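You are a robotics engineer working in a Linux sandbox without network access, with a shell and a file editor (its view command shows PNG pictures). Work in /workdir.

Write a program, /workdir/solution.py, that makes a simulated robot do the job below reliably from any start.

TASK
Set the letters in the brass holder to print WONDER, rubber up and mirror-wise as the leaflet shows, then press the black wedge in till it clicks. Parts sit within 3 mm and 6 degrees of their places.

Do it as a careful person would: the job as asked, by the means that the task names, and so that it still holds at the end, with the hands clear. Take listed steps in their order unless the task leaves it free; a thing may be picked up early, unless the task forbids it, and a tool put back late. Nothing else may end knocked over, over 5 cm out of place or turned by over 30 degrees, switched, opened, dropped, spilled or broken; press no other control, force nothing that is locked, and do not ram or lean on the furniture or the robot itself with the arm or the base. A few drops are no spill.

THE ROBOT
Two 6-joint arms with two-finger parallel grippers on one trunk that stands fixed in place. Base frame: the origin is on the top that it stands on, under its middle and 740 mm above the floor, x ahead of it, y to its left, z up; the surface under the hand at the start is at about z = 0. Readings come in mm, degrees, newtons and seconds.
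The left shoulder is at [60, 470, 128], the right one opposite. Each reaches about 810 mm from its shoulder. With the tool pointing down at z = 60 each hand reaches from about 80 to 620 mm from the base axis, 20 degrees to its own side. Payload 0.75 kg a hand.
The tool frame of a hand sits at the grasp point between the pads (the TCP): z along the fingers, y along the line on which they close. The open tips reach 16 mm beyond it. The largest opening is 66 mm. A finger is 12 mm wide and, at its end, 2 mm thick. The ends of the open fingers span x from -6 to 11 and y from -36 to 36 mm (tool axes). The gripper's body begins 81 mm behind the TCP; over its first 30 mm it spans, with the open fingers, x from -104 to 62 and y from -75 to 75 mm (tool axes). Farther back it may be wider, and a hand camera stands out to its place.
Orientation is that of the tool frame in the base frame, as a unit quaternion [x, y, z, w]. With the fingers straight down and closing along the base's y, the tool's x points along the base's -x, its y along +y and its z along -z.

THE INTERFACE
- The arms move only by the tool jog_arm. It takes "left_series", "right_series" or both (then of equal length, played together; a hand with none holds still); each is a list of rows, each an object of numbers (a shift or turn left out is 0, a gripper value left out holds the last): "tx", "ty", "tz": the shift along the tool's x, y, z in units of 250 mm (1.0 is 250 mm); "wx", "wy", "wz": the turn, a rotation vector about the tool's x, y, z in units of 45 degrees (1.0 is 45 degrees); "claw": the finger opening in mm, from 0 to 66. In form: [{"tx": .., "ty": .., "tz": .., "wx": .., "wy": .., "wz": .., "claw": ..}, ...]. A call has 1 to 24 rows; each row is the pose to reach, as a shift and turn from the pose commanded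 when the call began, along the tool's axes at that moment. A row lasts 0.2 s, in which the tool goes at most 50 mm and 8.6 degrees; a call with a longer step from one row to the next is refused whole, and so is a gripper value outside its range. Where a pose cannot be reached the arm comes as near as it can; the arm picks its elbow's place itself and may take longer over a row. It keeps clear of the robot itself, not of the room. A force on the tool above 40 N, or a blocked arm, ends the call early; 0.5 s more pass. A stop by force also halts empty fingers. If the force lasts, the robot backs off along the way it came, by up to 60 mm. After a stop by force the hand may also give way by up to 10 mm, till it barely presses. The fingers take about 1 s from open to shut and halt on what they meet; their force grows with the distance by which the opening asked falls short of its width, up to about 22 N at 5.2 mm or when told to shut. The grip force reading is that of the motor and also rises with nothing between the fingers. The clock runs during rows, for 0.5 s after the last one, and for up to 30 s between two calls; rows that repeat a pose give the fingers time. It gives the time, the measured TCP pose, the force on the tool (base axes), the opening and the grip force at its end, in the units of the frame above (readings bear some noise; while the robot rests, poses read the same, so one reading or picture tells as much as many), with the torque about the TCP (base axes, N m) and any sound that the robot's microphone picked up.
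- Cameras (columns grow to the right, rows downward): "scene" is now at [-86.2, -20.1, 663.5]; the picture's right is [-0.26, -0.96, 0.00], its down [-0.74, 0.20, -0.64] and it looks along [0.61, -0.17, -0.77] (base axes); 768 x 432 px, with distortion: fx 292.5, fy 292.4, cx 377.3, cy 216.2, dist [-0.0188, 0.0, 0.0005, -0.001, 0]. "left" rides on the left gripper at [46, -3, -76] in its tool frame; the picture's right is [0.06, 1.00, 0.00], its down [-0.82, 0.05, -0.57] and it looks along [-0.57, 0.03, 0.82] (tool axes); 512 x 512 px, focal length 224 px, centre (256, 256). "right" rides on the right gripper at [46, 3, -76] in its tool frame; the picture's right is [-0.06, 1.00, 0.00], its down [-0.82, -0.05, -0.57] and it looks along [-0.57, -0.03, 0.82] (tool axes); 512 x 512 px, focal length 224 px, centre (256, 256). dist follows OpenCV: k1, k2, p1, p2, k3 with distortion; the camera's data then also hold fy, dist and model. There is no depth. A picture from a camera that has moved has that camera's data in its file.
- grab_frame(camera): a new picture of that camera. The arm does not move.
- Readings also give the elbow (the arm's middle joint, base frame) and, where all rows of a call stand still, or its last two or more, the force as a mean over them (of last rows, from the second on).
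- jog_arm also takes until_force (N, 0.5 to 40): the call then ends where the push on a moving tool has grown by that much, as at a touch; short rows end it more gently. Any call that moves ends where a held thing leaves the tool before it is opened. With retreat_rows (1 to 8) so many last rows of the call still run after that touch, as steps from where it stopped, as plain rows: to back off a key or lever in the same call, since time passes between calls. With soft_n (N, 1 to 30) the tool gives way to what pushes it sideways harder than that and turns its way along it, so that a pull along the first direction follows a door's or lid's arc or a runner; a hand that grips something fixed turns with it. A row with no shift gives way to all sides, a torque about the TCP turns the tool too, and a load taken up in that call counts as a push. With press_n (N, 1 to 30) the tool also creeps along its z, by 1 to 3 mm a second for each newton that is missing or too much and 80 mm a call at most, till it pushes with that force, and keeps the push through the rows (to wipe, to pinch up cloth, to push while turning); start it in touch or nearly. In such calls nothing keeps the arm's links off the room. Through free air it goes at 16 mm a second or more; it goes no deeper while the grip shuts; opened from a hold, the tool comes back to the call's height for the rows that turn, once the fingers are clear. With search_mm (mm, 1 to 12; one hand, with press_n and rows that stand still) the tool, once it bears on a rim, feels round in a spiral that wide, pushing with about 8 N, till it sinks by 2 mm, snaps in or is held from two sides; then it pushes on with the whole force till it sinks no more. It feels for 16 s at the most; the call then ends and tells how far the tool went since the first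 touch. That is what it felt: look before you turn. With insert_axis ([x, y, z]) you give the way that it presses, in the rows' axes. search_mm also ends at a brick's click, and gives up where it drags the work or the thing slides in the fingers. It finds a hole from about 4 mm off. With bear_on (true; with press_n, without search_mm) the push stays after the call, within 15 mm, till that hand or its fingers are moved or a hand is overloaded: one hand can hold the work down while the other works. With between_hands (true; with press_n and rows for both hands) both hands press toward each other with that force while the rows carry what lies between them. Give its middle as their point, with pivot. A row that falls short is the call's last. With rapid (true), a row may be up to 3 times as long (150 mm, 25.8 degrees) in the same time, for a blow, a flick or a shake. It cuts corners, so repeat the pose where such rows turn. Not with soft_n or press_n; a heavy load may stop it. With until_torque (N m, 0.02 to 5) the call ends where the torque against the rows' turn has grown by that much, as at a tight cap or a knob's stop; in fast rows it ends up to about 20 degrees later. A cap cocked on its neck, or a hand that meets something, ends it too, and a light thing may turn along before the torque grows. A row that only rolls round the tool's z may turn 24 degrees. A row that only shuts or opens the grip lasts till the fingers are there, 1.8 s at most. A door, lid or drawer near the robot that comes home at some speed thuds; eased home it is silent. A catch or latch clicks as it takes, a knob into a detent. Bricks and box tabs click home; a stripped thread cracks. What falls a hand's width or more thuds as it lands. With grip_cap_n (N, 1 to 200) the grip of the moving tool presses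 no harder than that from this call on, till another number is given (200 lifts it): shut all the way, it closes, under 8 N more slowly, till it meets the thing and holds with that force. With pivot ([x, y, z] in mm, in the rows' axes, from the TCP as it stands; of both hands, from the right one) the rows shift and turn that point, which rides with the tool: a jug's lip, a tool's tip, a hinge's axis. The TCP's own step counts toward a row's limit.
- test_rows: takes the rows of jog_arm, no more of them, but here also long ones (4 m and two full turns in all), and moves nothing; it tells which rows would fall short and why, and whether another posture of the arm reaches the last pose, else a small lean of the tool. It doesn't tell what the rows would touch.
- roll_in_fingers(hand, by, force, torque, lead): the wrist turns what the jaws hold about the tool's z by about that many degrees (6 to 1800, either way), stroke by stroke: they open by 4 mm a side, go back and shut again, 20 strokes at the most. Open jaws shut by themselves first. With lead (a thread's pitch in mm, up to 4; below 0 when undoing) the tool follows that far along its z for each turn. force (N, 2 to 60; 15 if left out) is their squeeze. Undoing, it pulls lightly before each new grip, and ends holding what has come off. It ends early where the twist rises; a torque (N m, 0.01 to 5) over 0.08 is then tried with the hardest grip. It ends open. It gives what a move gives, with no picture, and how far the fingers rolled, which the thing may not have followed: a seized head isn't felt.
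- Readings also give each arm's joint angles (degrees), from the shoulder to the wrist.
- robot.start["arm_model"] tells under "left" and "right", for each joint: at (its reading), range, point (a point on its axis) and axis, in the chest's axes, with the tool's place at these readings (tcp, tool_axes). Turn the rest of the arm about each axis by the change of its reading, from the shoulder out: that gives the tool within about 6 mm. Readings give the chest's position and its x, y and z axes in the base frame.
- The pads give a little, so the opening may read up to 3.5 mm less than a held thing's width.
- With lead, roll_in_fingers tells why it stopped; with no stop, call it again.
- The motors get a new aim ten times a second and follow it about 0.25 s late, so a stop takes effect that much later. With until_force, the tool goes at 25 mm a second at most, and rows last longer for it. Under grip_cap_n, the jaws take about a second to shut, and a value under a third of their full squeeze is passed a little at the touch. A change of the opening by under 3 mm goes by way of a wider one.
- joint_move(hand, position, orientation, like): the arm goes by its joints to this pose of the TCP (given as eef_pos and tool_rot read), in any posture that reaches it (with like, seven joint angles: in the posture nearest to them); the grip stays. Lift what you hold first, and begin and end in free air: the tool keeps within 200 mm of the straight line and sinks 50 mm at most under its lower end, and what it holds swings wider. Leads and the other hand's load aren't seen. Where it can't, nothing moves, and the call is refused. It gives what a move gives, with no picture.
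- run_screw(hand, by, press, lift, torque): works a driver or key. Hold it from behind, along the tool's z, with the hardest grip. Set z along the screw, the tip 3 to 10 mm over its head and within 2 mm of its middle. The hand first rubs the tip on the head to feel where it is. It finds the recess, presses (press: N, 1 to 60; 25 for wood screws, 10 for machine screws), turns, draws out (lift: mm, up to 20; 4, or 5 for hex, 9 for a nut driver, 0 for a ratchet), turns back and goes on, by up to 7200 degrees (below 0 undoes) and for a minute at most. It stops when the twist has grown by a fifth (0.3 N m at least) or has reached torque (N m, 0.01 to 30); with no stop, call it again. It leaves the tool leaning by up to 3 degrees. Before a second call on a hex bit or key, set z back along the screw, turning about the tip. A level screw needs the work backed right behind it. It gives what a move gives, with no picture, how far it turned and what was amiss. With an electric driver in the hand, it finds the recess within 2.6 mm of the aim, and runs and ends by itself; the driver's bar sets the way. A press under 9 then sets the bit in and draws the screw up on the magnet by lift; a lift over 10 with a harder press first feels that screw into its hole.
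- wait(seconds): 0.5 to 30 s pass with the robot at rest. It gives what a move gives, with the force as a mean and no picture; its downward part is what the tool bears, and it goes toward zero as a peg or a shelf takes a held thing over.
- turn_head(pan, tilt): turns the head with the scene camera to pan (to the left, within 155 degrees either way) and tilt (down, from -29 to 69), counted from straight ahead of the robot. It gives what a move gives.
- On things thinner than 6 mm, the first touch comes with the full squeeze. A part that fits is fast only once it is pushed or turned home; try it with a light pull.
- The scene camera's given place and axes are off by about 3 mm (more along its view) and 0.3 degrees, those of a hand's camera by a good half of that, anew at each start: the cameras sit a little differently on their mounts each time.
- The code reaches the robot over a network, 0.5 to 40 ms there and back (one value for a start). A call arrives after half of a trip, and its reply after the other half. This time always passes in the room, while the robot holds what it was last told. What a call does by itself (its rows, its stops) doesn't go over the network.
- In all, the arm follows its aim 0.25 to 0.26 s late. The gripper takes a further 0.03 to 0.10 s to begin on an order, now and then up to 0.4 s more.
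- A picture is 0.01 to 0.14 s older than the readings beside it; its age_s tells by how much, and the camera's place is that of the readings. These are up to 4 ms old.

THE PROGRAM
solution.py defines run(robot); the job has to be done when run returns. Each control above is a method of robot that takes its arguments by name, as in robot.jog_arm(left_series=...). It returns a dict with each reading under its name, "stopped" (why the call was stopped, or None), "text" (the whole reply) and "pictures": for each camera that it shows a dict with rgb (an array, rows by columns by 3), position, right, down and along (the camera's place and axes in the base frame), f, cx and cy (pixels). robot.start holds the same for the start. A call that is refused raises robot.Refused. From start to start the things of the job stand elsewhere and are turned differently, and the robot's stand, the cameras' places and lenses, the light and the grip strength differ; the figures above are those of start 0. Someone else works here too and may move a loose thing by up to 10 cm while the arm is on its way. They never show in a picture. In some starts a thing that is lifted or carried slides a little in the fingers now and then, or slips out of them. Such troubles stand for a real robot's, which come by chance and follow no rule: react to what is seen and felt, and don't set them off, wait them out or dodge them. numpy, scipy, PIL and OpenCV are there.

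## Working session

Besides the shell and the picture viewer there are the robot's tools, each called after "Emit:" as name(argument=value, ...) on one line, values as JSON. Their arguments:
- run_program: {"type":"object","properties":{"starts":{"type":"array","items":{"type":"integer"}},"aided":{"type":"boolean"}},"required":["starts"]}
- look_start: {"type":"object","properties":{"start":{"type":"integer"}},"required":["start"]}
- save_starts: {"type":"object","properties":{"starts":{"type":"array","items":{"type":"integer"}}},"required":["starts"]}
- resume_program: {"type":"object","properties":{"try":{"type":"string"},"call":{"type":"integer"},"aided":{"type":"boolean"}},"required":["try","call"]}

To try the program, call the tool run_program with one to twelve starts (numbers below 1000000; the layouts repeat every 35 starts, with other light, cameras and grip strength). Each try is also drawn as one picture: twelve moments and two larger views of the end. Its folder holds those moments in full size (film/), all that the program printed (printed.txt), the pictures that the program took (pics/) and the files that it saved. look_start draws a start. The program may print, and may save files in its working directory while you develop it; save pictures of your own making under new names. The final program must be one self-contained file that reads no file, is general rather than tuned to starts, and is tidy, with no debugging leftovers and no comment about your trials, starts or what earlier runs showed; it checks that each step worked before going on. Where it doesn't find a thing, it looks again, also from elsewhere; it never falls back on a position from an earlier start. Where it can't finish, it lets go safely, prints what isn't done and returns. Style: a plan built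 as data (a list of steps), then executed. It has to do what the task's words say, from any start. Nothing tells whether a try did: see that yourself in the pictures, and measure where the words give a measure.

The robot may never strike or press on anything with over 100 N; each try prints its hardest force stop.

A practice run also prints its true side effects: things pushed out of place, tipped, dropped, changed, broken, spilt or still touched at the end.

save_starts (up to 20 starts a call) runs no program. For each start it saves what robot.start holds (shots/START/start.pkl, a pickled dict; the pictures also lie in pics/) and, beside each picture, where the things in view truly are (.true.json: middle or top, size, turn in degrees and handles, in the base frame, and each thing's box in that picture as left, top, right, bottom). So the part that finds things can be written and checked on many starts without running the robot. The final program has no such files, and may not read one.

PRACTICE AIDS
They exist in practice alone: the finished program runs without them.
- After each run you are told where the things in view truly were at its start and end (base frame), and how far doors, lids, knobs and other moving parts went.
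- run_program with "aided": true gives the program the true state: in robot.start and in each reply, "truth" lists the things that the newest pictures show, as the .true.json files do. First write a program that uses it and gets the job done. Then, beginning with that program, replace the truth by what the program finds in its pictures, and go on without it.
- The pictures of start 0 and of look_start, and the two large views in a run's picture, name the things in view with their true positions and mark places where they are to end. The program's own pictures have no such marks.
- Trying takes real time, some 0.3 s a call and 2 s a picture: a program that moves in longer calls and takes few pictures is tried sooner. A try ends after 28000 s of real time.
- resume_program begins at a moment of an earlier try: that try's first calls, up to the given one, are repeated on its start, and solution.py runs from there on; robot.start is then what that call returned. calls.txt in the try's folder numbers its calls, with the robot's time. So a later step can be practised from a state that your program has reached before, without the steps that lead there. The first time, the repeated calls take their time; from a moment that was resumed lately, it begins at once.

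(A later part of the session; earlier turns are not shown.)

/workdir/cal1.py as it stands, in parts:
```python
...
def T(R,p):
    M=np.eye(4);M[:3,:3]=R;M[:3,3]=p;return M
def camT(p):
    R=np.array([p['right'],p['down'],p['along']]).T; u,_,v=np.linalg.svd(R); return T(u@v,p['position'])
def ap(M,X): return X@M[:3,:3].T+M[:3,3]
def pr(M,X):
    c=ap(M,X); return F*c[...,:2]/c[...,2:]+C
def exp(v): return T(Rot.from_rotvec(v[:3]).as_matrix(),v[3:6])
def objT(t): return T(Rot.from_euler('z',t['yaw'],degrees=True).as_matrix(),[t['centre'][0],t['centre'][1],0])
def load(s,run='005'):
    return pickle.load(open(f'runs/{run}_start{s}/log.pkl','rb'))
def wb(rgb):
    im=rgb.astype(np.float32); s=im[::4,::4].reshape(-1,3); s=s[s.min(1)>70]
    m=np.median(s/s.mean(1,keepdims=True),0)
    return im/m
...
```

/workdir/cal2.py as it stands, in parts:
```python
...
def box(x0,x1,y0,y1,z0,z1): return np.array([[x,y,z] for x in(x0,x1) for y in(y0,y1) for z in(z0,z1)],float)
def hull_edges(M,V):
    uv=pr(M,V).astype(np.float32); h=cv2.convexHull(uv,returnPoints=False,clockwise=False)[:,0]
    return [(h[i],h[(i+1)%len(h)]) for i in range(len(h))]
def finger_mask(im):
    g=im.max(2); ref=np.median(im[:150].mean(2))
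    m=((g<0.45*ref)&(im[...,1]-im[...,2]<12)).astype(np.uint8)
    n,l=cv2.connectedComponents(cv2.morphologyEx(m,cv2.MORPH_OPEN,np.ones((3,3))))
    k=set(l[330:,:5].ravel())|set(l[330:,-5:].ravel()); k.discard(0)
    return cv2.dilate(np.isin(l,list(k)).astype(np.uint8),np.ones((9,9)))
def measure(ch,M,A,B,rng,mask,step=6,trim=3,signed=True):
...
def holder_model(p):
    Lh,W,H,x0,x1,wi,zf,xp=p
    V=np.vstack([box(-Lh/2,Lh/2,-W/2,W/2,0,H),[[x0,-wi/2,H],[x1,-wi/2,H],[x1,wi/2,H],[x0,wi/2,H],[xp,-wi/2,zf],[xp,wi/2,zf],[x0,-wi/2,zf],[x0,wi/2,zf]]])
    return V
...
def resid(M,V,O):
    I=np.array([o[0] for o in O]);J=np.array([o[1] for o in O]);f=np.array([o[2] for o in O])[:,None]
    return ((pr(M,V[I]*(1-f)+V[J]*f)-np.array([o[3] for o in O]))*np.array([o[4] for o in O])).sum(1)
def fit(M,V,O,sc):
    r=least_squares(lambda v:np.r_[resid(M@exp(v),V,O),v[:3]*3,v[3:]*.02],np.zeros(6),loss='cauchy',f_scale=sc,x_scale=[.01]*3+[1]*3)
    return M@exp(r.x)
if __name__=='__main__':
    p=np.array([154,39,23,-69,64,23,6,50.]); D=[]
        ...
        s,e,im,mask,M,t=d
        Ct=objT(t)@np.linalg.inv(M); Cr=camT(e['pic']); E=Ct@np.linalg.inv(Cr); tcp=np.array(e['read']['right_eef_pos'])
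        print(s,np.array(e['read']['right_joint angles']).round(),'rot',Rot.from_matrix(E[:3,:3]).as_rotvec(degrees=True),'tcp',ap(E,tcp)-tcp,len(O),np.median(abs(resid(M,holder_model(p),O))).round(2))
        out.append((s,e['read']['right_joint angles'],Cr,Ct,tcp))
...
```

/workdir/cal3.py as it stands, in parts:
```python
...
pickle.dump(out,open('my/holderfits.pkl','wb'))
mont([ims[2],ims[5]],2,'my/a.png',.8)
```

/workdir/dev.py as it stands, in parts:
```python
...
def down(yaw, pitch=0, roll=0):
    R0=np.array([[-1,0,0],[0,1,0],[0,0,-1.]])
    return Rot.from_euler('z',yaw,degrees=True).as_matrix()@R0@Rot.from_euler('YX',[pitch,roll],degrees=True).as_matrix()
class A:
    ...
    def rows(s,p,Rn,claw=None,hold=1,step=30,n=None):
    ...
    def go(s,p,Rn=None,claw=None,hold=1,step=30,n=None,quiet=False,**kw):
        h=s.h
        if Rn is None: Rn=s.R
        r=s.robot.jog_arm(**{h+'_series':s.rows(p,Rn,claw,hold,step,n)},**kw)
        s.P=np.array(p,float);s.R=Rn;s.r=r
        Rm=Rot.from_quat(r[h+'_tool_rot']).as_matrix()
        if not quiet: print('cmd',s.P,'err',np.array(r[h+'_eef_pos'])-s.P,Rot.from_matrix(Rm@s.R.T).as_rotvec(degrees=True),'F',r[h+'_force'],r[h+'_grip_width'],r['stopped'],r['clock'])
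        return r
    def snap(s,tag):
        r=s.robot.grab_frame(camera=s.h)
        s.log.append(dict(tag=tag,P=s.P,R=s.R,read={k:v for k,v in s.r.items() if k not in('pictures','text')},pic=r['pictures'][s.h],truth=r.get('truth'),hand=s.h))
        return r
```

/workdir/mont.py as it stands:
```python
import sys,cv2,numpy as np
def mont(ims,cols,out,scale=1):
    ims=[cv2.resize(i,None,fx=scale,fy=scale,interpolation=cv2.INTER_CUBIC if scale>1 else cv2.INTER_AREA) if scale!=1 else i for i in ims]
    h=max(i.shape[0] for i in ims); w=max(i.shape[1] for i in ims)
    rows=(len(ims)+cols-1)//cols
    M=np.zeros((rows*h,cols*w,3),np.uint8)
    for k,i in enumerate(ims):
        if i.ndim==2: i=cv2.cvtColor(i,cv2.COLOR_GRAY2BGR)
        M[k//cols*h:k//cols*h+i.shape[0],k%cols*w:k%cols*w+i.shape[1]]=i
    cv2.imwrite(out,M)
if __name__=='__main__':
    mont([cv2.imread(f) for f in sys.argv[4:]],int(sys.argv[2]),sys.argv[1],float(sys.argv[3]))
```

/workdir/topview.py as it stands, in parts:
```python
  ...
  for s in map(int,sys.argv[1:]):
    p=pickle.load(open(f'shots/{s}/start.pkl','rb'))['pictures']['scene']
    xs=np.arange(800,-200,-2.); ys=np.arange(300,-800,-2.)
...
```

```bash
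cd /workdir; cat > cal4.py <<'E'
from cal2 import *
import collections
Wd=dict(r=16,e=15,d=18,n=20,o=22,w=27,a=23,s=14)
def model(w,p):
    d,z1,z2,ins=p
    return np.vstack([box(-w/2,w/2,-d/2,d/2,0,z1),box(-w/2+ins,w/2-ins,-d/2+ins,d/2-ins,z1,z2)])
def collect(im,M,V,rng,mask):
    yel=im[...,1]-im[...,2]; red=im[...,0]-1.4*im[...,1]+.4*im[...,2]; O=[]
    for i,j in hull_edges(M,V[8:]):
        O+=[(i+8,j+8)+m for m in measure(red,M,V[i+8],V[j+8],rng,mask,trim=2.5,step=5)]
    for i,j in hull_edges(M,V):
        if i<8 and j<8: O+=[(i,j)+m for m in measure(yel,M,V[i],V[j],rng,mask,trim=2.5,step=5)]
        elif min(i,j)<8 and V[min(i,j),2]==0:
            i,j=(i,j-8) if j>=8 else (i-8,j)
            O+=[(i,j)+m for m in measure(yel,M,V[i],V[j],rng,mask,trim=2.5,step=5)]
    return O
def fitp(M,V,O,sc,M0):
    def f(v):
        N=M@exp(v); return np.r_[resid(N,V,O),Rot.from_matrix(N[:3,:3]@M0[:3,:3].T).as_rotvec()*3]
    return M@exp(least_squares(f,np.zeros(6),loss='cauchy',f_scale=sc,x_scale=[.01]*3+[1]*3).x)
p=np.array([22,27,29,0.]); D=[]
if __name__=='__main__':
  for s in (4,25,19):
    for e in load(s):
        if 'stamp' not in e['tag']: continue
        tt=[t for t in e['truth'] if t['name']==e['tag']]
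        if not tt: continue
        t=tt[0]; c=e['tag'][7]
        M=np.linalg.inv(camT(e['pic']))@objT(t); im=wb(e['pic']['rgb']); mask=finger_mask(im); V=model(Wd[c],p)
        red=cv2.GaussianBlur(im[...,0]-1.4*im[...,1]+.4*im[...,2],(0,0),1)/(cv2.GaussianBlur(im.mean(2),(0,0),1)+20)
        n,l,st,ce=cv2.connectedComponentsWithStats(cv2.morphologyEx((red>.2).astype(np.uint8),cv2.MORPH_CLOSE,np.ones((5,5))))
        q=pr(M,np.array([0,0,29.])); dd=np.linalg.norm(ce-q,axis=1)+1e3*(st[:,4]<100); dd[0]=1e9; k=dd.argmin()
        if dd[k]>30 or abs(q[0]-256)>45: continue
        cc=st[k,:2]+st[k,2:4]/2-.5; M=M.copy(); M[:2,3]+=(cc-q)*ap(M,np.array([0,0,29.]))[2]/F; M0=M
        for rng in (6,5,4,3,2,2):
            O=collect(im,M,V,rng,mask); M=fitp(M,V,O,rng/5,M0)
        D.append([s,e,im,mask,M,t,c])
  cs='redonwas'; ws=np.array([Wd[c] for c in cs],float)
  for it in range(3):
    OO=[collect(d[2],d[4],model(ws[cs.index(d[6])],p),2,d[3]) for d in D]
    from scipy.sparse import lil_matrix
    def f(x):
        pp=p+np.r_[0,x[:3]]
        return np.concatenate([resid(d[4]@exp(x[11+6*k:17+6*k]),model((ws+x[3:11])[cs.index(d[6])],pp),O) for k,(d,O) in enumerate(zip(D,OO))]+[x[:11]*.1])
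    n=sum(map(len,OO)); S=lil_matrix((n+11,11+6*len(D))); S[:,:11]=1; a=0
    for k,O in enumerate(OO): S[a:a+len(O),11+6*k:17+6*k]=1; a+=len(O)
    r=least_squares(f,np.zeros(11+6*len(D)),loss='cauchy',f_scale=.4,x_scale='jac',max_nfev=25,jac_sparsity=S)
    p[1:]+=r.x[:3]; ws+=r.x[3:11]
    for k,d in enumerate(D): d[4]=d[4]@exp(r.x[11+6*k:17+6*k])
    print(p,dict(zip(cs,ws.round(2).tolist())),np.median(abs(r.fun)))
  G=collections.defaultdict(list); out=[]
  for d,O in zip(D,OO):
    s,e,im,mask,M,t,c=d
    Ct=objT(t)@np.linalg.inv(M); Cr=camT(e['pic']); E=Ct@np.linalg.inv(Cr); tcp=np.array(e['read']['right_eef_pos'])
    if s!=19: print(s,c,np.array(e['read']['right_joint angles']).round()[[0,1,3,4,5,6]],'rot',Rot.from_matrix(E[:3,:3]).as_rotvec(degrees=True).round(1),'tcp',(ap(E,tcp)-tcp).round(1),len(O))
    out.append((s,e['read']['right_joint angles'],Cr,Ct,tcp))
    w=ws[cs.index(c)]; X=np.stack(np.broadcast_arrays(np.linspace(-.5,.5,96)[None]*w,np.linspace(11,-11,96)[:,None],31.),-1)
    uv=pr(M,X).astype(np.float32); G[c].append(cv2.remap(im,uv[...,0],uv[...,1],cv2.INTER_LINEAR))
  pickle.dump(out,open('my/stampfits.pkl','wb')); pickle.dump(dict(G),open('my/glyphs.pkl','wb'))
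  mont([np.clip(np.median(G[c],0),0,255).astype(np.uint8)[...,::-1] for c in cs if G[c]],8,'my/a.png',1.5)
E
time python3 cal4.py
```

```text
[22.   26.83 29.28  0.03] {'r': 16.16, 'e': 14.94, 'd': 18.02, 'o': 21.72, 'n': 19.77, 'w': 26.97, 'a': 23.0, 's': 13.76} 0.10040078565249871
[22.   26.77 29.35  0.04] {'r': 16.19, 'e': 14.92, 'd': 18.02, 'o': 21.66, 'n': 19.72, 'w': 26.96, 'a': 23.0, 's': 13.67} 0.09845885885320689
[22.   26.74 29.36  0.04] {'r': 16.23, 'e': 14.93, 'd': 18.04, 'o': 21.63, 'n': 19.7, 'w': 26.97, 'a': 23.0, 's': 13.61} 0.09645342521035348
4 r [ 40.  36.  67.  -0.  76. 113.] rot [-2.7 -3.   4.7] tcp [-2.2  2.1  0.1] 29
4 r [40. 36. 67. -0. 76. 24.] rot [-3.7 -2.8  4.1] tcp [-0.4  0.1  0.8] 32
4 r [ 40.  36.  67.  -0.  76. -66.] rot [ 0.2 -0.2  4.4] tcp [ 3.7 -0.1 -0.6] 24
4 r [ 37.  24.  87.  10.  52. -30.] rot [-0.1 -2.6  5.8] tcp [ 0.2 -2.  -1.3] 35
4 e [ 32.  23.  89.   0.  67. 109.] rot [-2.8 -2.5  5.8] tcp [-1.1  2.2  1.9] 28
4 e [32. 24. 89.  0. 67. 20.] rot [-3.  -1.9  5.1] tcp [ 0.9 -1.1  1.8] 28
4 e [ 32.  24.  89.   0.  67. -70.] rot [-3.2 -1.7  5.4] tcp [ 4.2 -0.2  2.6] 25
4 e [ 27.  13. 103.  13.  48. -38.] rot [-2.8 -2.9  5.5] tcp [ 0.2 -1.6  0.9] 33
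4 d [ 48.  38.  64.  -0.  78. 116.] rot [-2.1 -3.6  5. ] tcp [-1.9  2.5  1.3] 32
4 d [48. 38. 64. -0. 78. 27.] rot [-2.2 -3.   5. ] tcp [ 0.1 -0.5  1.4] 34
4 d [ 48.  38.  65.  -0.  77. -63.] rot [-3.2 -3.5  4.9] tcp [3.  1.9 2.1] 26
4 d [ 46.  26.  85.   9.  53. -26.] rot [-2.3 -3.8  5.4] tcp [-0.2 -0.1  0.4] 35
4 n [ 28.  -3. 127.   0.  56.  90.] rot [-2.8 -2.3  6.4] tcp [-0.2  0.4  2.9] 33
4 n [ 28.  -3. 127.   0.  56.   1.] rot [-2.6 -1.7  6.2] tcp [ 2.3 -2.6  2.2] 34
4 n [ 28.  -3. 127.   0.  56. -89.] rot [-4.7 -0.8  7.1] tcp [5.9 0.4 3.8] 31
4 n [ 17. -12. 134.  22.  50. -69.] rot [-3.1 -2.6  6.1] tcp [ 0.1 -4.3  1.1] 35
4 o [52. 25. 87. -0. 68. 84.] rot [-2.2 -2.8  5.4] tcp [-0.7  1.8  1.4] 35
4 o [52. 25. 87. -0. 68. -6.] rot [-1.5 -3.   5.6] tcp [ 2.4 -0.4  2.3] 35
4 o [ 52.  25.  87.  -0.  68. -96.] rot [-2.  -1.9  6.1] tcp [5.1 3.5 2.1] 31
4 o [ 45.  19.  96.  19.  58. -68.] rot [-1.  -3.3  5.8] tcp [ 2.4 -1.8 -0.3] 40
4 w [63. 56. 35. -0. 91. 95.] rot [-1.3 -3.3  4.4] tcp [-3.   1.6 -0. ] 47
4 w [63. 55. 37. -0. 91.  5.] rot [-1.  -3.2  4.1] tcp [0.1 0.1 0.4] 46
4 w [ 63.  55.  36.  -0.  91. -85.] rot [-1.5 -2.2  4.4] tcp [2.1 3.5 0.9] 38
4 w [ 58.  39.  62.  14.  67. -50.] rot [-0.5 -3.6  4.7] tcp [ 0.6 -0.1 -1.7] 46
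4 s [ 12.  -4. 128.   0.  56. 102.] rot [-3.5 -0.9  6. ] tcp [-0.2  0.9  4.2] 29
4 s [ 12.  -4. 128.   0.  56.  12.] rot [-3.6 -1.3  6.1] tcp [-0.6 -3.5  4. ] 24
4 s [ 12.  -4. 128.   0.  56. -78.] rot [-1.9 -1.2  6.1] tcp [ 3.8 -5.4  5.3] 25
4 s [  3. -16. 137.  19.  46. -54.] rot [-3.5 -2.1  5.6] tcp [-3.6 -6.6  5.1] 29
25 r [ -2.   6. 114.   0.  59.  97.] rot [-1.8  1.6  0.9] tcp [-0.8  0.6  4.3] 27
25 r [ -2.   7. 115.   0.  59.   8.] rot [-1.4  1.6  0.5] tcp [ 0.5 -0.6  3.9] 29
25 r [ -2.   7. 115.   0.  59. -83.] rot [-1.6  1.   0.4] tcp [0.2 0.3 4.3] 26
25 r [-10.  -2. 124.  20.  48. -58.] rot [-0.   1.7  1.7] tcp [-1.4  1.3  2.3] 36
25 e [ 68. -11. 136.  -1.  55. 115.] rot [-2.7 -1.2  1.5] tcp [ 6.3 -5.8  3.7] 29
25 e [ 68. -11. 136.  -1.  55.  26.] rot [-2.2 -0.9  1.2] tcp [ 7.4 -6.2  3.1] 31
25 e [ 68. -11. 136.  -1.  55. -64.] rot [-2.1 -0.1  1.6] tcp [ 8.2 -5.7  3.9] 27
25 e [ 62. -23. 144.  11.  46. -39.] rot [-1.4  0.   2.1] tcp [ 5.9 -7.8  1.4] 32
25 d [74. 22. 94. -2. 66. 87.] rot [-2.  -1.7  1.3] tcp [ 6.5 -5.9  3.1] 37
25 d [74. 23. 95. -2. 66. -3.] rot [-2.3 -1.4  0.7] tcp [ 7.6 -5.1  2.9] 42
25 d [ 74.  23.  95.  -2.  66. -93.] rot [-2.7 -0.6  1.1] tcp [ 7.6 -4.5  3. ] 38
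25 d [ 67.  15. 104.  17.  55. -66.] rot [-1.7  0.2  1.8] tcp [ 6.4 -6.7  0.9] 43
25 n [ 32.  14. 105.  -4.  63.  69.] rot [-2.8  0.4  0.8] tcp [ 2.5 -2.4  5.1] 38
25 n [ 32.  14. 105.  -4.  63. -21.] rot [0.1 3.  1.6] tcp [ 4.9 -4.8  6.2] 34
25 n [  32.   14.  105.   -4.   62. -111.] rot [-2.4  1.8  0.9] tcp [ 5.2 -2.4  5.7] 38
25 n [ 22.  10. 108.  18.  61. -86.] rot [-0.9  1.9  1.7] tcp [ 2.7 -4.2  4.9] 45
25 o [ 54.   4. 119.  -3.  59. 121.] rot [-2.9 -1.   1.2] tcp [ 3.9 -4.6  5. ] 35
25 o [ 54.   5. 119.  -4.  59.  31.] rot [-2.5 -0.6  0.9] tcp [ 5.3 -5.5  4.8] 37
25 o [ 54.   5. 119.  -4.  59. -59.] rot [-2.2  1.2  1.2] tcp [ 6.9 -5.4  5. ] 39
25 o [ 50.  -8. 130.   6.  42. -24.] rot [-1.2  0.1  1.7] tcp [ 3.2 -7.3  3.4] 44
25 s [ 17.  -2. 124.  -4.  58. 104.] rot [-2.3  1.   0.5] tcp [ 1.2 -1.6  6. ] 28
25 s [ 17.  -2. 124.  -4.  58.  14.] rot [-2.3  0.8  0.9] tcp [ 0.9 -2.2  8.3] 32
25 s [ 17.  -2. 124.  -4.  58. -76.] rot [-1.5  2.2  1.3] tcp [ 3.4 -3.   6.9] 31
25 s [  8. -13. 132.  14.  47. -52.] rot [-0.2  1.   1.6] tcp [-2.  -4.4  9.3] 33
real	0m8.757s
user	0m8.725s
sys	0m0.272s
```

View /workdir/my/a.png

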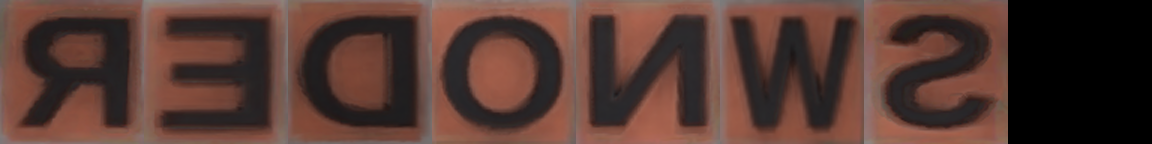

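```bash
cd /workdir; cat > cal5.py <<'E'
from cal1 import *
def chain(q,side=-1):
    # q: 7 readings (deg); returns axes, points, tool pose
    q=np.radians(q); s=-side
    Rz=lambda a:Rot.from_rotvec([0,0,a]).as_matrix(); Ry=lambda a:Rot.from_rotvec([0,a,0]).as_matrix(); Rx=lambda a:Rot.from_rotvec([a,0,0]).as_matrix()
    p=np.array([60,470.*side,128]); R=Rz(s*q[0]); ax=[np.array([0,0,s*1.]),R[:,1]]; pt=[p,p]
    R=R@Ry(q[1]); p=p+R@[59.55,0,300]; ax.append(R[:,1]); pt.append(p)
    R=R@Ry(q[3]-np.pi/2); p=p+R@[300,0,0]; ax.append(s*R[:,0]); pt.append(p)
    R=R@Rx(s*q[4]); ax.append(R[:,1]); pt.append(p)
    R=R@Ry(q[5]); ax.append(s*R[:,0]); pt.append(p)
    R=R@Rx(s*q[6]); p=p+R@[199.8,0,0]
    return np.array(ax),np.array(pt),T(R@np.array([[0,0,1],[0,1,0],[-1,0,0.]]),p)
if __name__=='__main__':
  for s in (0,5,15,20):
    d=pickle.load(open(f'shots/{s}/start.pkl','rb'))
    for h,side in (('left',1),('right',-1)):
        M=chain(d[h+'_joint angles'],side)[2]
        print(h,M[:3,3]-d[h+'_eef_pos'],Rot.from_matrix(M[:3,:3]@Rot.from_quat(d[h+'_tool_rot']).as_matrix().T).as_rotvec(degrees=True))
  D=pickle.load(open('my/stampfits.pkl','rb'))
  for s in (4,25,19):
    d=[x for x in D if x[0]==s]
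    Ar=[];br=[];Ap=[];bp=[];Ap2=[]
    for _,q,Cr,Ct,tcp in d:
        ax,pt,M=chain(q); E=Ct@np.linalg.inv(Cr)
        Ar.append(ax.T); br.append(Rot.from_matrix(E[:3,:3]).as_rotvec(degrees=True))
        Ap.append(np.c_[np.radians(np.cross(ax,tcp-pt).T),M[:3,:3]]); bp.append(ap(E,tcp)-tcp)
        Ap2.append(np.c_[Ap[-1],np.eye(3)])
    for nm,A,b in (('rot',Ar,br),('pos',Ap,bp),('pos2',Ap2,bp)):
        A=np.vstack(A);b=np.concatenate(b)
        r=least_squares(lambda x:np.r_[A@x-b,x*.03],np.zeros(A.shape[1]),loss='cauchy',f_scale=.7)
        print(s,nm,r.x,np.median(abs((A@r.x-b).reshape(-1,3)),0)*1.48)
E
python3 cal5.py
```

```text
left [-0.24 -0.2   0.39] [-0.11 -0.07  0.04]
right [ 0.01 -0.06 -0.04] [0.01 0.11 0.12]
left [-0.04 -0.   -0.27] [0.01 0.17 0.02]
right [-0.    0.22 -0.45] [-0.02  0.1  -0.04]
left [ 0.19 -0.4  -0.29] [-0.    0.14  0.04]
right [-0.11 -0.13 -0.4 ] [-0.08  0.07 -0.04]
left [ 0.2   0.29 -0.1 ] [-0.05  0.04  0.04]
right [ 0.19 -0.14  0.01] [-0.13  0.07 -0.03]
4 rot [ 1.2  -0.71 -0.71 -3.74  1.01 -2.87] [0.47 0.43 0.27]
4 pos [ 0.93  0.67 -0.16 -2.17 -0.57 -3.53  1.49 -2.21 -6.45] [0.52 0.66 0.58]
4 pos2 [ 0.74  0.83 -0.82 -2.79 -0.01  3.25  1.66 -2.11 -5.44 -3.28  1.76 -0.88] [0.44 0.48 0.66]
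25 rot [ 1.6  -0.85 -0.85 -1.78  3.36  1.4 ] [0.46 0.55 0.39]
25 pos [ 0.78 -0.37  0.84 -4.05 -1.16 -1.37  0.69 -1.07 -5.81] [0.56 4.6  0.73]
25 pos2 [ 0.46 -0.38  0.24 -1.43  1.65  0.51  0.56 -0.75 -7.07  7.89  1.32 -3.72] [0.37 0.49 1.14]
19 rot [ 0.35 -1.89 -1.89  1.42  4.67 -1.07] [0.78 0.33 0.7 ]
19 pos [-0.16  0.13 -0.35 -0.63  0.98  0.42 -0.32 -0.31  1.12] [0.64 0.49 1.85]
19 pos2 [ 0.02 -0.39  0.08  0.34  0.35  1.61 -0.61  0.16  3.01  2.7  -4.13 -0.82] [0.29 0.28 0.49]
```

```bash
cd /workdir; cat > solution.py <<'E'
import sys; sys.path.insert(0,'/workdir')
from dev import *
def run(robot):
    T={t['name']:t for t in robot.start['truth']}
    a=A(robot,'right')
    H=T['brass letter holder']; c=np.array(H['centre']); 
    a.go([300,-300,150],down(0),quiet=True)
    p=np.array([c[0]-25,c[1]+5,70]); R=down(H['yaw']-180)
    a.go(p,R,quiet=True); a.snap('base')
    for ax in range(3):
        for sg,n in((1,6),(-1,12),(1,6)):
            for i in range(n):
                d=np.zeros(3); d[ax]=sg*1.5
                a.go(a.P+d,quiet=True,hold=0); a.snap(f'ax{ax}')
    for i in range(3):
        a.r=robot.wait(seconds=3); a.snap('wait')
    pickle.dump(a.log,open('log.pkl','wb'))
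E
```

```text
(no output)
```

Emit:
run_program(starts=[4], aided=true)

```text
start 4: the program ran to its end; ended at 66 s after 153 calls; force stops 0; side effects: none; picture: runs/006_start4/film.png
truly, at the start (base frame, mm): brass letter holder middle [253.0, -241.0, 12.0], turned 169.0 degrees; letter r stamp middle [452.0, -135.0, 16.0], turned -163.0 degrees; letter e stamp middle [444.0, -234.0, 16.0], turned -78.0 degrees; letter d stamp middle [407.0, -78.0, 16.0], turned 22.0 degrees; letter n stamp middle [318.0, -334.0, 16.0], turned 27.0 degrees; letter o stamp middle [343.0, -109.0, 16.0], turned 58.0 degrees; letter w stamp middle [323.0, 42.0, 16.0], turned -32.0 degrees; locking wedge middle [430.0, -308.0, 14.0], turned -169.0 degrees; shrine column middle [423.0, 395.0, 69.0], turned -90.0 degrees; shrine column middle [423.0, 335.0, 69.0], turned -90.0 degrees; letter s stamp middle [338.0, -410.0, 16.0], turned -90.0 degrees; shrine plinth middle [318.0, 545.0, 10.0], turned -90.0 degrees; column stand middle [423.0, 365.0, 10.0], turned -90.0 degrees; leaflet middle [626.0, 545.0, 133.0], turned -90.0 degrees; shrine roof middle [298.0, 320.0, 22.0], turned -90.0 degrees; brass finial middle [413.0, 270.0, 15.0], turned -90.0 degrees
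truly, at the end (base frame, mm): brass letter holder middle [253.0, -241.0, 12.0], turned 169.0 degrees; letter r stamp middle [452.0, -135.0, 16.0], turned -163.0 degrees; letter e stamp middle [444.0, -234.0, 16.0], turned -78.0 degrees; letter d stamp middle [407.0, -78.0, 16.0], turned 22.0 degrees; letter n stamp middle [318.0, -334.0, 16.0], turned 27.0 degrees; letter o stamp middle [343.0, -109.0, 16.0], turned 58.0 degrees; letter w stamp middle [323.0, 42.0, 16.0], turned -32.0 degrees; locking wedge middle [430.0, -308.0, 14.0], turned -169.0 degrees; shrine column middle [423.0, 395.0, 69.0], turned -90.0 degrees; letter s stamp middle [338.0, -410.0, 16.0], turned -90.0 degrees; letter a stamp middle [268.0, -20.0, 16.0], turned -90.0 degrees; shrine column middle [423.0, 335.0, 69.0], turned -90.0 degrees; shrine plinth middle [318.0, 545.0, 10.0], turned -90.0 degrees; column stand middle [423.0, 365.0, 10.0], turned -90.0 degrees; leaflet middle [626.0, 545.0, 133.0], turned -90.0 degrees; shrine roof middle [298.0, 320.0, 22.0], turned -90.0 degrees
```

```bash
cd /workdir; python3 -c "import matplotlib; print(matplotlib.__version__)"; cat > an1.py <<'E'
from cal2 import *
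from cal5 import chain
def ik(M,side=-1):
    R=M[:3,:3]; w=M[:3,3]-199.8*R[:,2]-[60,470*side,128]; az=np.arctan2(w[1],w[0]); r=np.hypot(w[0],w[1]); d=np.hypot(r,w[2]); L1=np.hypot(300,59.55); a0=np.arctan2(59.55,300)
    q2=np.pi/2-np.arctan2(w[2],r)-np.arccos((L1**2+d*d-300**2)/(2*L1*d))-a0
    q4=np.pi-np.arccos((L1**2+300**2-d*d)/(2*L1*300))+a0
    B=(Rot.from_euler('ZY',[az,q2+q4-np.pi/2]).as_matrix()).T@R@np.array([[0,0,1],[0,1,0],[-1,0,0.]]).T
    a=Rot.from_matrix(B).as_euler('XYX'); s=-side
    return np.degrees([s*az,q2,q4,s*a[0],a[1],s*a[2]])
if __name__=='__main__':
  L=load(4,'006'); p=np.array([154,39.17,21.73,-66.86,66.74,22.6,9.87,48.4]); V=holder_model(p); M=None; rows=[]
  st=pickle.load(open('shots/4/start.pkl','rb'))
  TC=np.mean([np.linalg.inv(T(Rot.from_quat(e['read']['right_tool_rot']).as_matrix(),e['read']['right_eef_pos']))@camT(e['pic']) for e in L],0); u,_,v=np.linalg.svd(TC[:3,:3]); TC[:3,:3]=u@v; print(TC.round(4).tolist())
  for e in L:
    t=[t for t in e['truth'] if 'holder' in t['name']][0]
    im=wb(e['pic']['rgb']); mask=finger_mask(im)
    if M is None:
        M=np.linalg.inv(camT(e['pic']))@objT(t)
        for rng in (30,16,8,4,3): M=fit(M,V,collect(im,M,V,rng,mask,False),rng/5)
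    for rng in (6,4,3,2): M=fit(M,V,collect(im,M,V,rng,mask,rng<5),rng/5)
    Tt=objT(t)@np.linalg.inv(M)@np.linalg.inv(TC); Tr=camT(e['pic'])@np.linalg.inv(TC)
    rows.append(np.r_[e['P'],Tr[:3,3],Tt[:3,3],ik(T(e['R'],e['P'])),ik(Tr),ik(Tt),e['read']['right_force']])
  A=np.array(rows); np.save('my/steps.npy',A)
  W=1500;img=np.full((1350,W,3),255,np.uint8)
  def plot(k,ys,sc,name):
    y0=75+150*k; cv2.line(img,(0,y0),(W,y0),(200,200,200)); cv2.putText(img,f'{name} (box +-{75/sc:.1f})',(5,y0-55),0,.5,(0,0,0)); cv2.line(img,(0,y0+75),(W,y0+75),(0,0,0))
    for y,c in zip(ys,[(0,0,0),(255,0,0),(0,0,255)]):
        cv2.polylines(img,[np.int32(np.c_[np.arange(len(y))*W/len(y),y0-y*sc])],False,c,1,cv2.LINE_AA)
  for k in range(3): plot(k,[A[:,k]-A[0,k],A[:,3+k]-A[0,k],A[:,6+k]-A[0,k]-np.mean(A[:,6+k]-A[:,3+k])],7,'xyz'[k])
  for k in range(6): plot(3+k,[A[:,9+k]-A[0,9+k],A[:,15+k]-A[0,9+k],A[:,21+k]-A[0,9+k]-np.mean(A[:,21+k]-A[:,15+k])],40,'q%d'%k)
  cv2.imwrite('my/a.png',img)
E
python3 an1.py
```

```text
[[-0.0599, -0.816, -0.5749, 46.9136], [0.9982, -0.0495, -0.0339, 3.5927], [-0.0008, -0.5759, 0.8175, -75.2005], [0.0, 0.0, 0.0, 1.0]]Traceback (most recent call last):
  File "<string>", line 1, in <module>
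    import matplotlib; print(matplotlib.__version__)
    ^^^^^^^^^^^^^^^^^
ModuleNotFoundError: No module named 'matplotlib'
```

View /workdir/my/a.png

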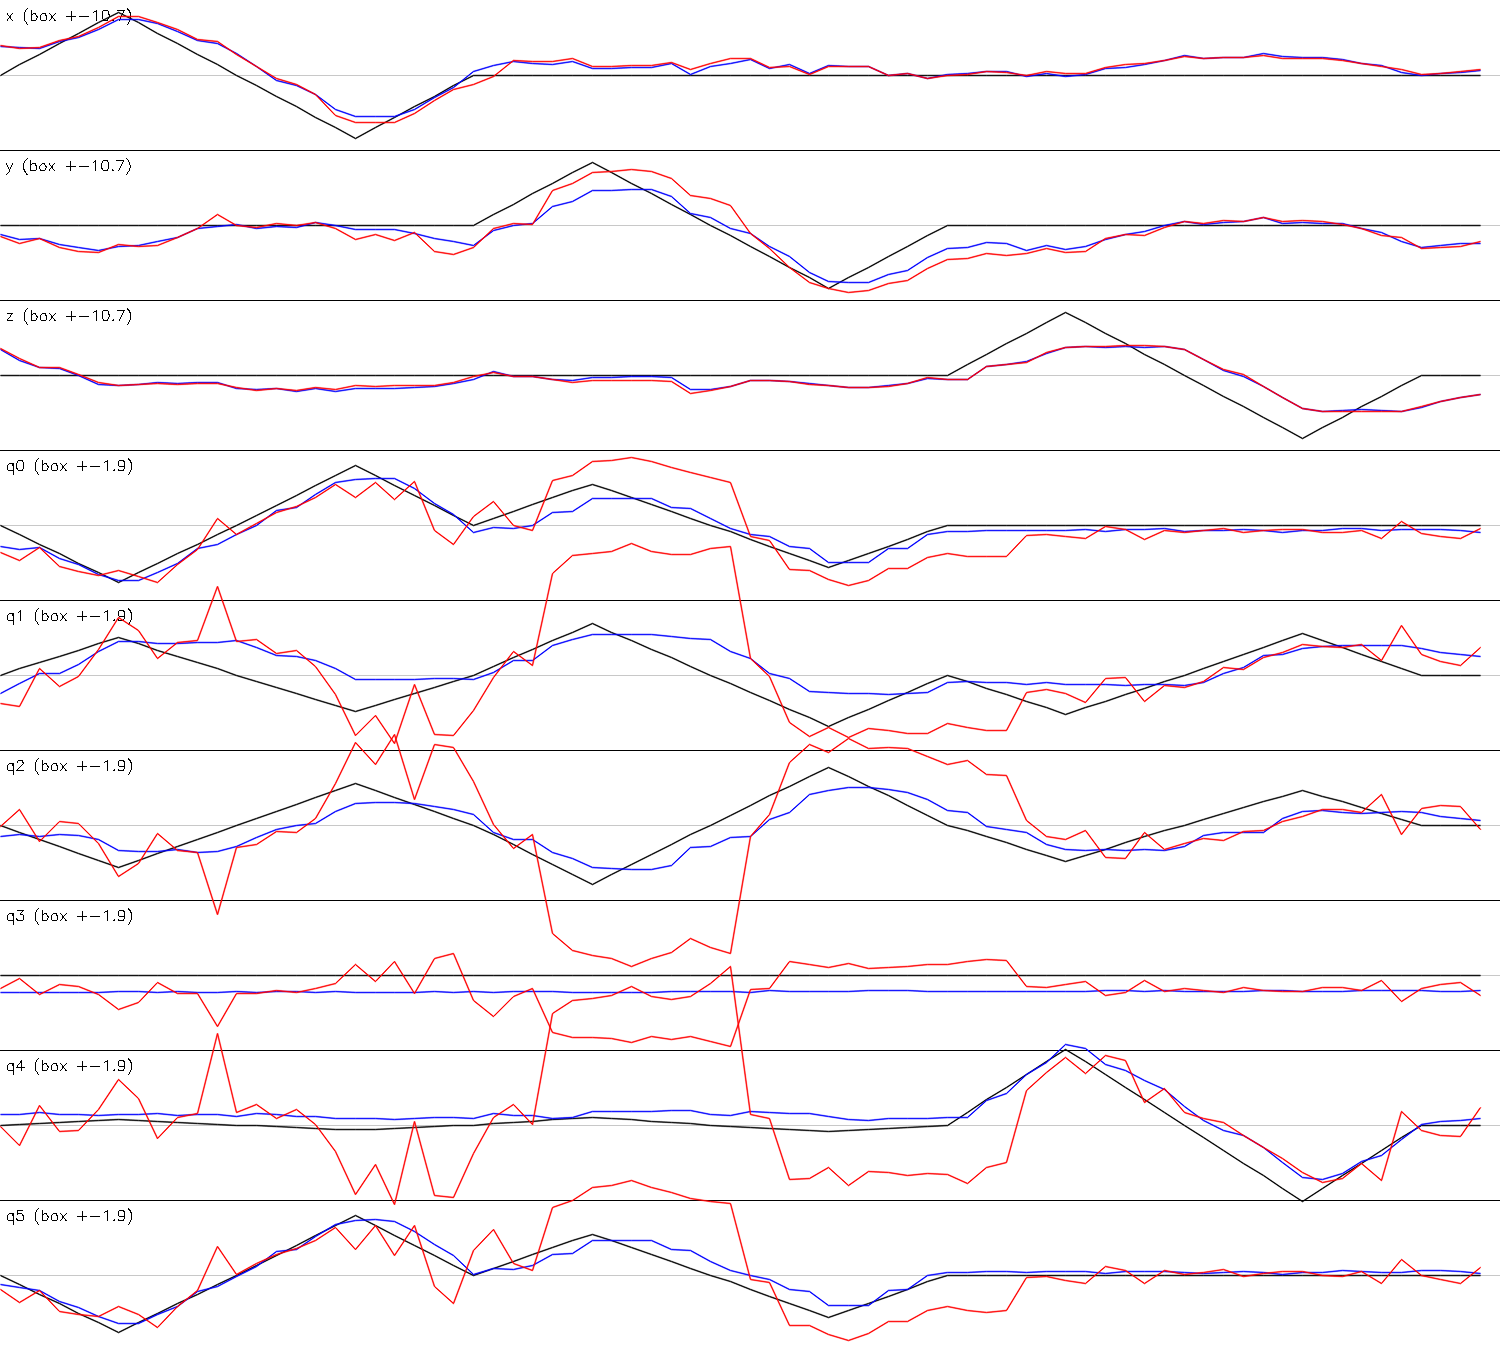

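```bash
cd /workdir; python3 -c "
from cal1 import *
L=[e for e in load(4) if e['tag']=='claw']
ims=[(255*(e['pic']['rgb'][170:512,:,::-1]/255.)**.55).astype(np.uint8) for e in L]
mont([ims[i] for i in (0,2,4,6)],2,'my/a.png',1.55)
"
```

```text
(no output)
```

View /workdir/my/a.png

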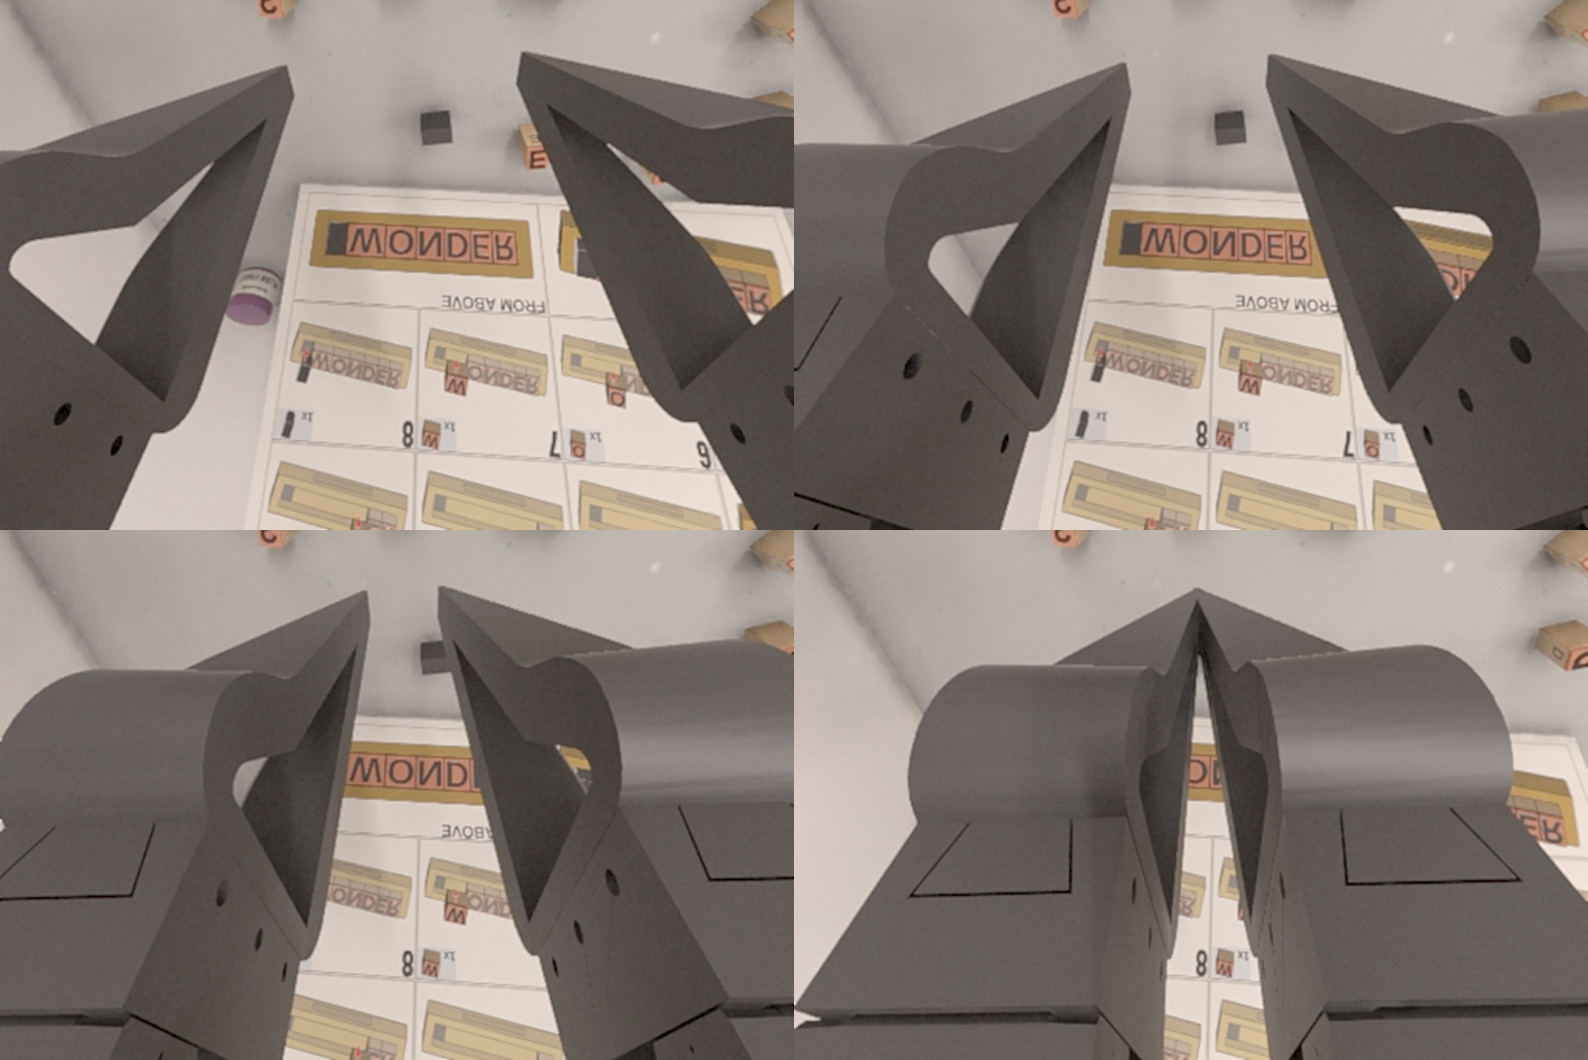

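```bash
cd /workdir; cat > cal6.py <<'E'
from cal2 import *
def fmodel(p,w):
    P=p.reshape(-1,3); a=P+[0,w/2,0]; return np.vstack([a,a*[1,-1,1]])
p=np.array([[16,16,-20],[4,1,16],[-6,0,16],[-14,0,-20]],float).ravel()  # C A B D
E=[(0,1),(1,2),(2,3)]
items=[]
for s in range(35):
    d=pickle.load(open(f'shots/{s}/start.pkl','rb'))
    for h in('left','right'):
        Tt=T(Rot.from_quat(d[h+'_tool_rot']).as_matrix(),d[h+'_eef_pos']); pic=d['pictures'][h]
        items.append([(s,h),pic['rgb'].astype(np.float32),np.linalg.inv(camT(pic))@Tt,d[h+'_grip_width']])
for s in(4,19,25):
    for e in load(s):
        if e['tag']=='claw' and e['read']['right_grip_width']>15:
            d=e['read'];h='right';Tt=T(Rot.from_quat(d[h+'_tool_rot']).as_matrix(),d[h+'_eef_pos'])
            items.append([(s,h),e['pic']['rgb'].astype(np.float32),np.linalg.inv(camT(e['pic']))@Tt,d[h+'_grip_width']])
keys=sorted({i[0] for i in items}); off=np.zeros((len(keys),3)); nomask=np.zeros((512,512),bool)
def col(it,p,o,rng):
    V=fmodel(p,it[3]); M=it[2]@exp(np.r_[0,0,0,o]); g=-it[1].mean(2); O=[]
    for i,j in E:
        for a,b in((i,j),(j+4,i+4)):
            O+=[(a,b)+m for m in measure(g,M,V[a],V[b],rng,nomask,trim=2,step=5) if m[3]>6]
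    return O
from scipy.sparse import lil_matrix
for rng in (14,10,6,4,3,2):
    OO=[col(it,p,off[keys.index(it[0])],rng) for it in items]
    def f(x):
        o=off+x[12:].reshape(-1,3); pp=p+x[:12]
        return np.concatenate([resid(it[2]@exp(np.r_[0,0,0,o[keys.index(it[0])]]),fmodel(pp,it[3]),O) for it,O in zip(items,OO)]+[o.ravel()*.15,(pp[[2,11]]+20)*3,x[:12]*.05])
    n=len(f(np.zeros(12+off.size))); S=lil_matrix((n,12+off.size)); S[:,:12]=1; a=0
    for it,O in zip(items,OO): k=keys.index(it[0]); S[a:a+len(O),12+3*k:15+3*k]=1; a+=len(O)
    for k in range(off.size): S[a+k,12+k]=1
    r=least_squares(f,np.zeros(12+off.size),loss='cauchy',f_scale=rng/5,max_nfev=20,jac_sparsity=S)
    p+=r.x[:12]; off+=r.x[12:].reshape(-1,3)
    m=off.mean(0); print(p.reshape(-1,3).tolist().__repr__()[:0],p,np.median(abs(r.fun)),m,off.std(0))
for s in(4,19,25): print(s,off[keys.index((s,'right'))])
print(off[::2].mean(0),off[1::2].mean(0))
nom=np.array([np.linalg.inv(i[2])[:3,3] for i in items[:70]]); print(nom[::2].mean(0),nom[::2].std(0),nom[1::2].mean(0)); print('true mount',(nom-off)[::2].std(0),(nom-off)[1::2].std(0))
ims=[]
for it in (items[0],items[9],items[-1],items[-3]):
    v=cv2.resize(it[1].astype(np.uint8)[...,::-1],None,fx=3,fy=3,interpolation=cv2.INTER_CUBIC); uv=pr(it[2]@exp(np.r_[0,0,0,off[keys.index(it[0])]]),fmodel(p,it[3]))
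    for k in(0,4): cv2.polylines(v,[np.int32(uv[k:k+4]*3+1.5)],False,(0,0,255),1)
    ims.append(v[560:1000,300:1250])
mont(ims,2,'my/a.png',.8)
E
time python3 cal6.py
```

```text
Traceback (most recent call last):
  File "/workdir/cal6.py", line 30, in <module>
    n=len(f(np.zeros(12+off.size))); S=lil_matrix((n,12+off.size)); S[:,:12]=1; a=0
          ~^^^^^^^^^^^^^^^^^^^^^^^
  File "/workdir/cal6.py", line 29, in f
    return np.concatenate([resid(it[2]@exp(np.r_[0,0,0,o[keys.index(it[0])]]),fmodel(pp,it[3]),O) for it,O in zip(items,OO)]+[o.ravel()*.15,(pp[[2,11]]+20)*3,x[:12]*.05])
                           ~~~~~^^^^^^^^^^^^^^^^^^^^^^^^^^^^^^^^^^^^^^^^^^^^^^^^^^^^^^^^^^^^^^^^^
  File "/workdir/cal2.py", line 53, in resid
    return ((pr(M,V[I]*(1-f)+V[J]*f)-np.array([o[3] for o in O]))*np.array([o[4] for o in O])).sum(1)
                  ~^^^
IndexError: arrays used as indices must be of integer (or boolean) type

real	0m1.387s
user	0m1.046s
sys	0m0.410s
```

View /workdir/my/a.png

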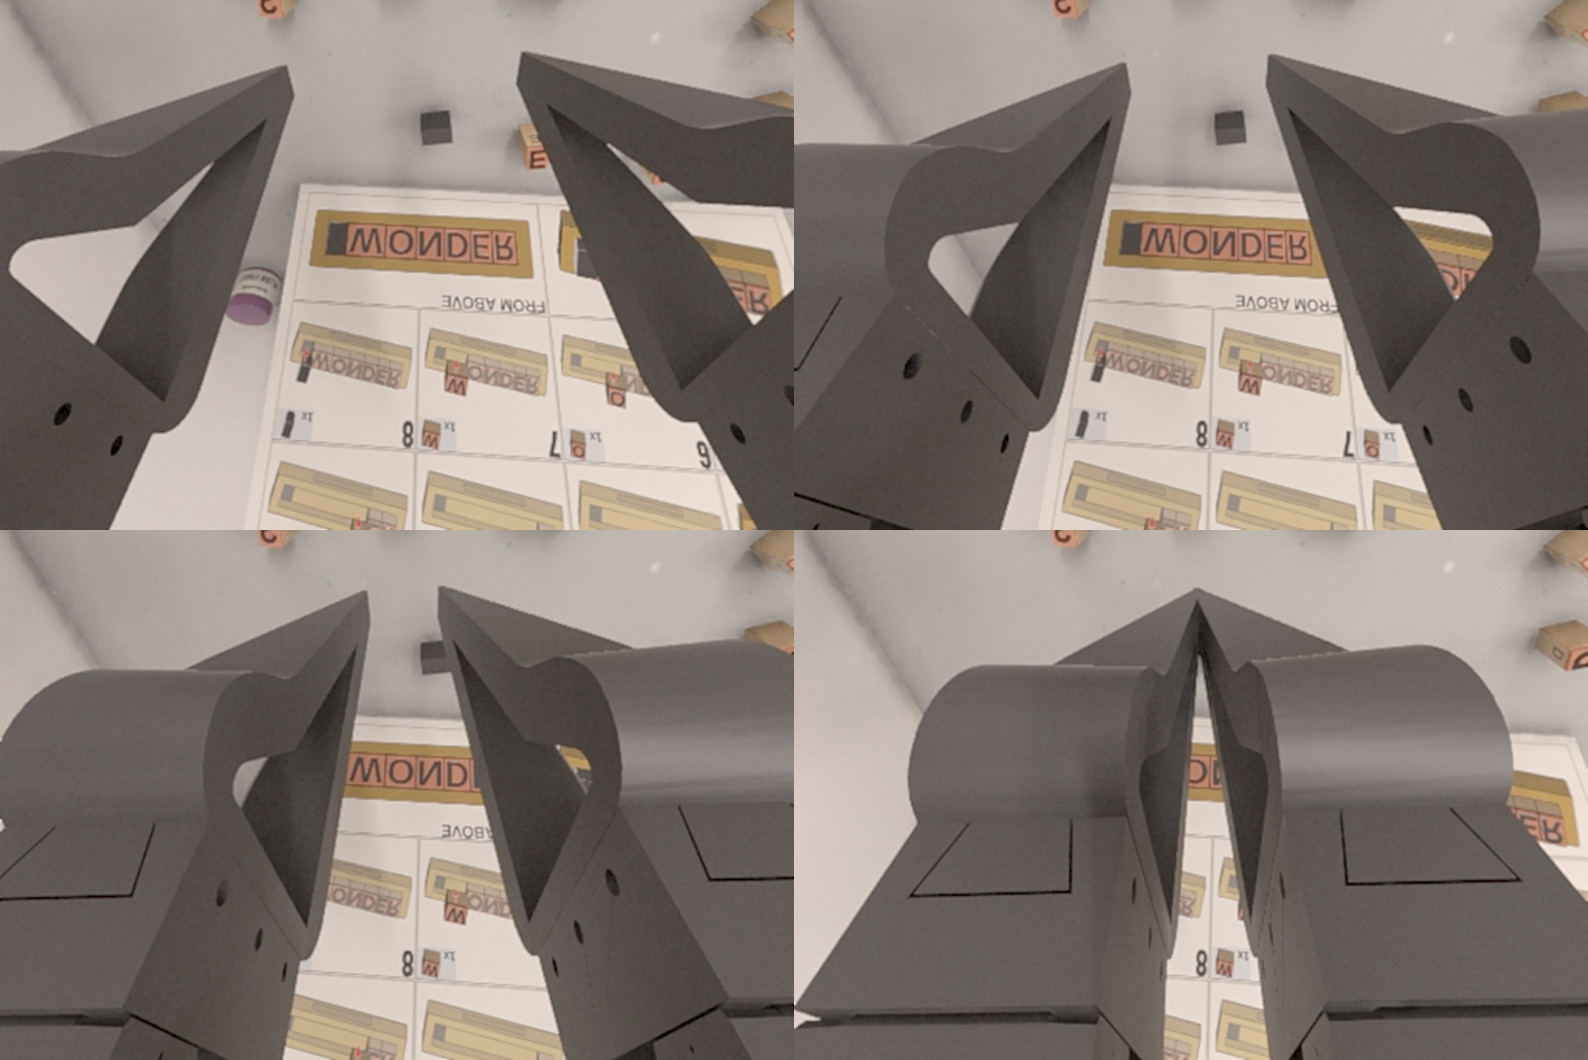

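```bash
cd /workdir; sed -i 's/for a,b in((i,j),(j+4,i+4)):/for a,b in((j,i),(i+4,j+4)):/' cal6.py; time python3 cal6.py
```

```text
 [ 14.7   16.6  -17.19   6.69   0.71  21.11  -6.71   2.24  15.87 -12.64   2.26 -20.42] 0.7410105579642552 [0.21 0.14 0.06] [0.88 0.7  0.29]
 [ 14.95  16.96 -17.52   7.09   0.24  20.88  -5.61   1.76  16.34 -13.38   2.75 -20.32] 0.4674287627914414 [0.22 0.18 0.07] [1.15 0.97 0.42]
 [ 14.87  16.91 -17.44   7.05   0.46  20.94  -5.01   1.4   16.57 -13.5    2.85 -20.27] 0.38968779363218387 [0.23 0.19 0.08] [1.21 1.05 0.49]
 [ 14.87  17.11 -17.61   6.98   0.76  20.9   -4.11   1.06  16.85 -13.57   2.94 -20.21] 0.32812981987571277 [0.24 0.2  0.08] [1.23 1.09 0.55]
 [ 14.87  17.13 -17.61   6.98   0.8   20.86  -3.87   0.93  16.94 -13.62   2.93 -20.19] 0.29706600326710497 [0.24 0.21 0.08] [1.24 1.1  0.58]
 [ 14.79  17.14 -17.42   6.88   1.03  20.9   -3.35   0.72  17.06 -13.74   2.98 -20.16] 0.22914902909807505 [0.26 0.21 0.08] [1.25 1.12 0.63]
4 [-0.63  2.82  0.4 ]
19 [ 1.46  0.47 -2.48]
25 [1.56 1.17 2.51]
[ 0.01 -0.04  0.09] [0.51 0.46 0.08]
[ 46.25  -2.69 -75.37] [0.49 0.55 0.17] [ 46.42   3.08 -75.37]
true mount [1.16 1.02 0.44] [0.98 0.97 0.75]
real	0m15.440s
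user	0m15.386s
sys	0m0.244s
```

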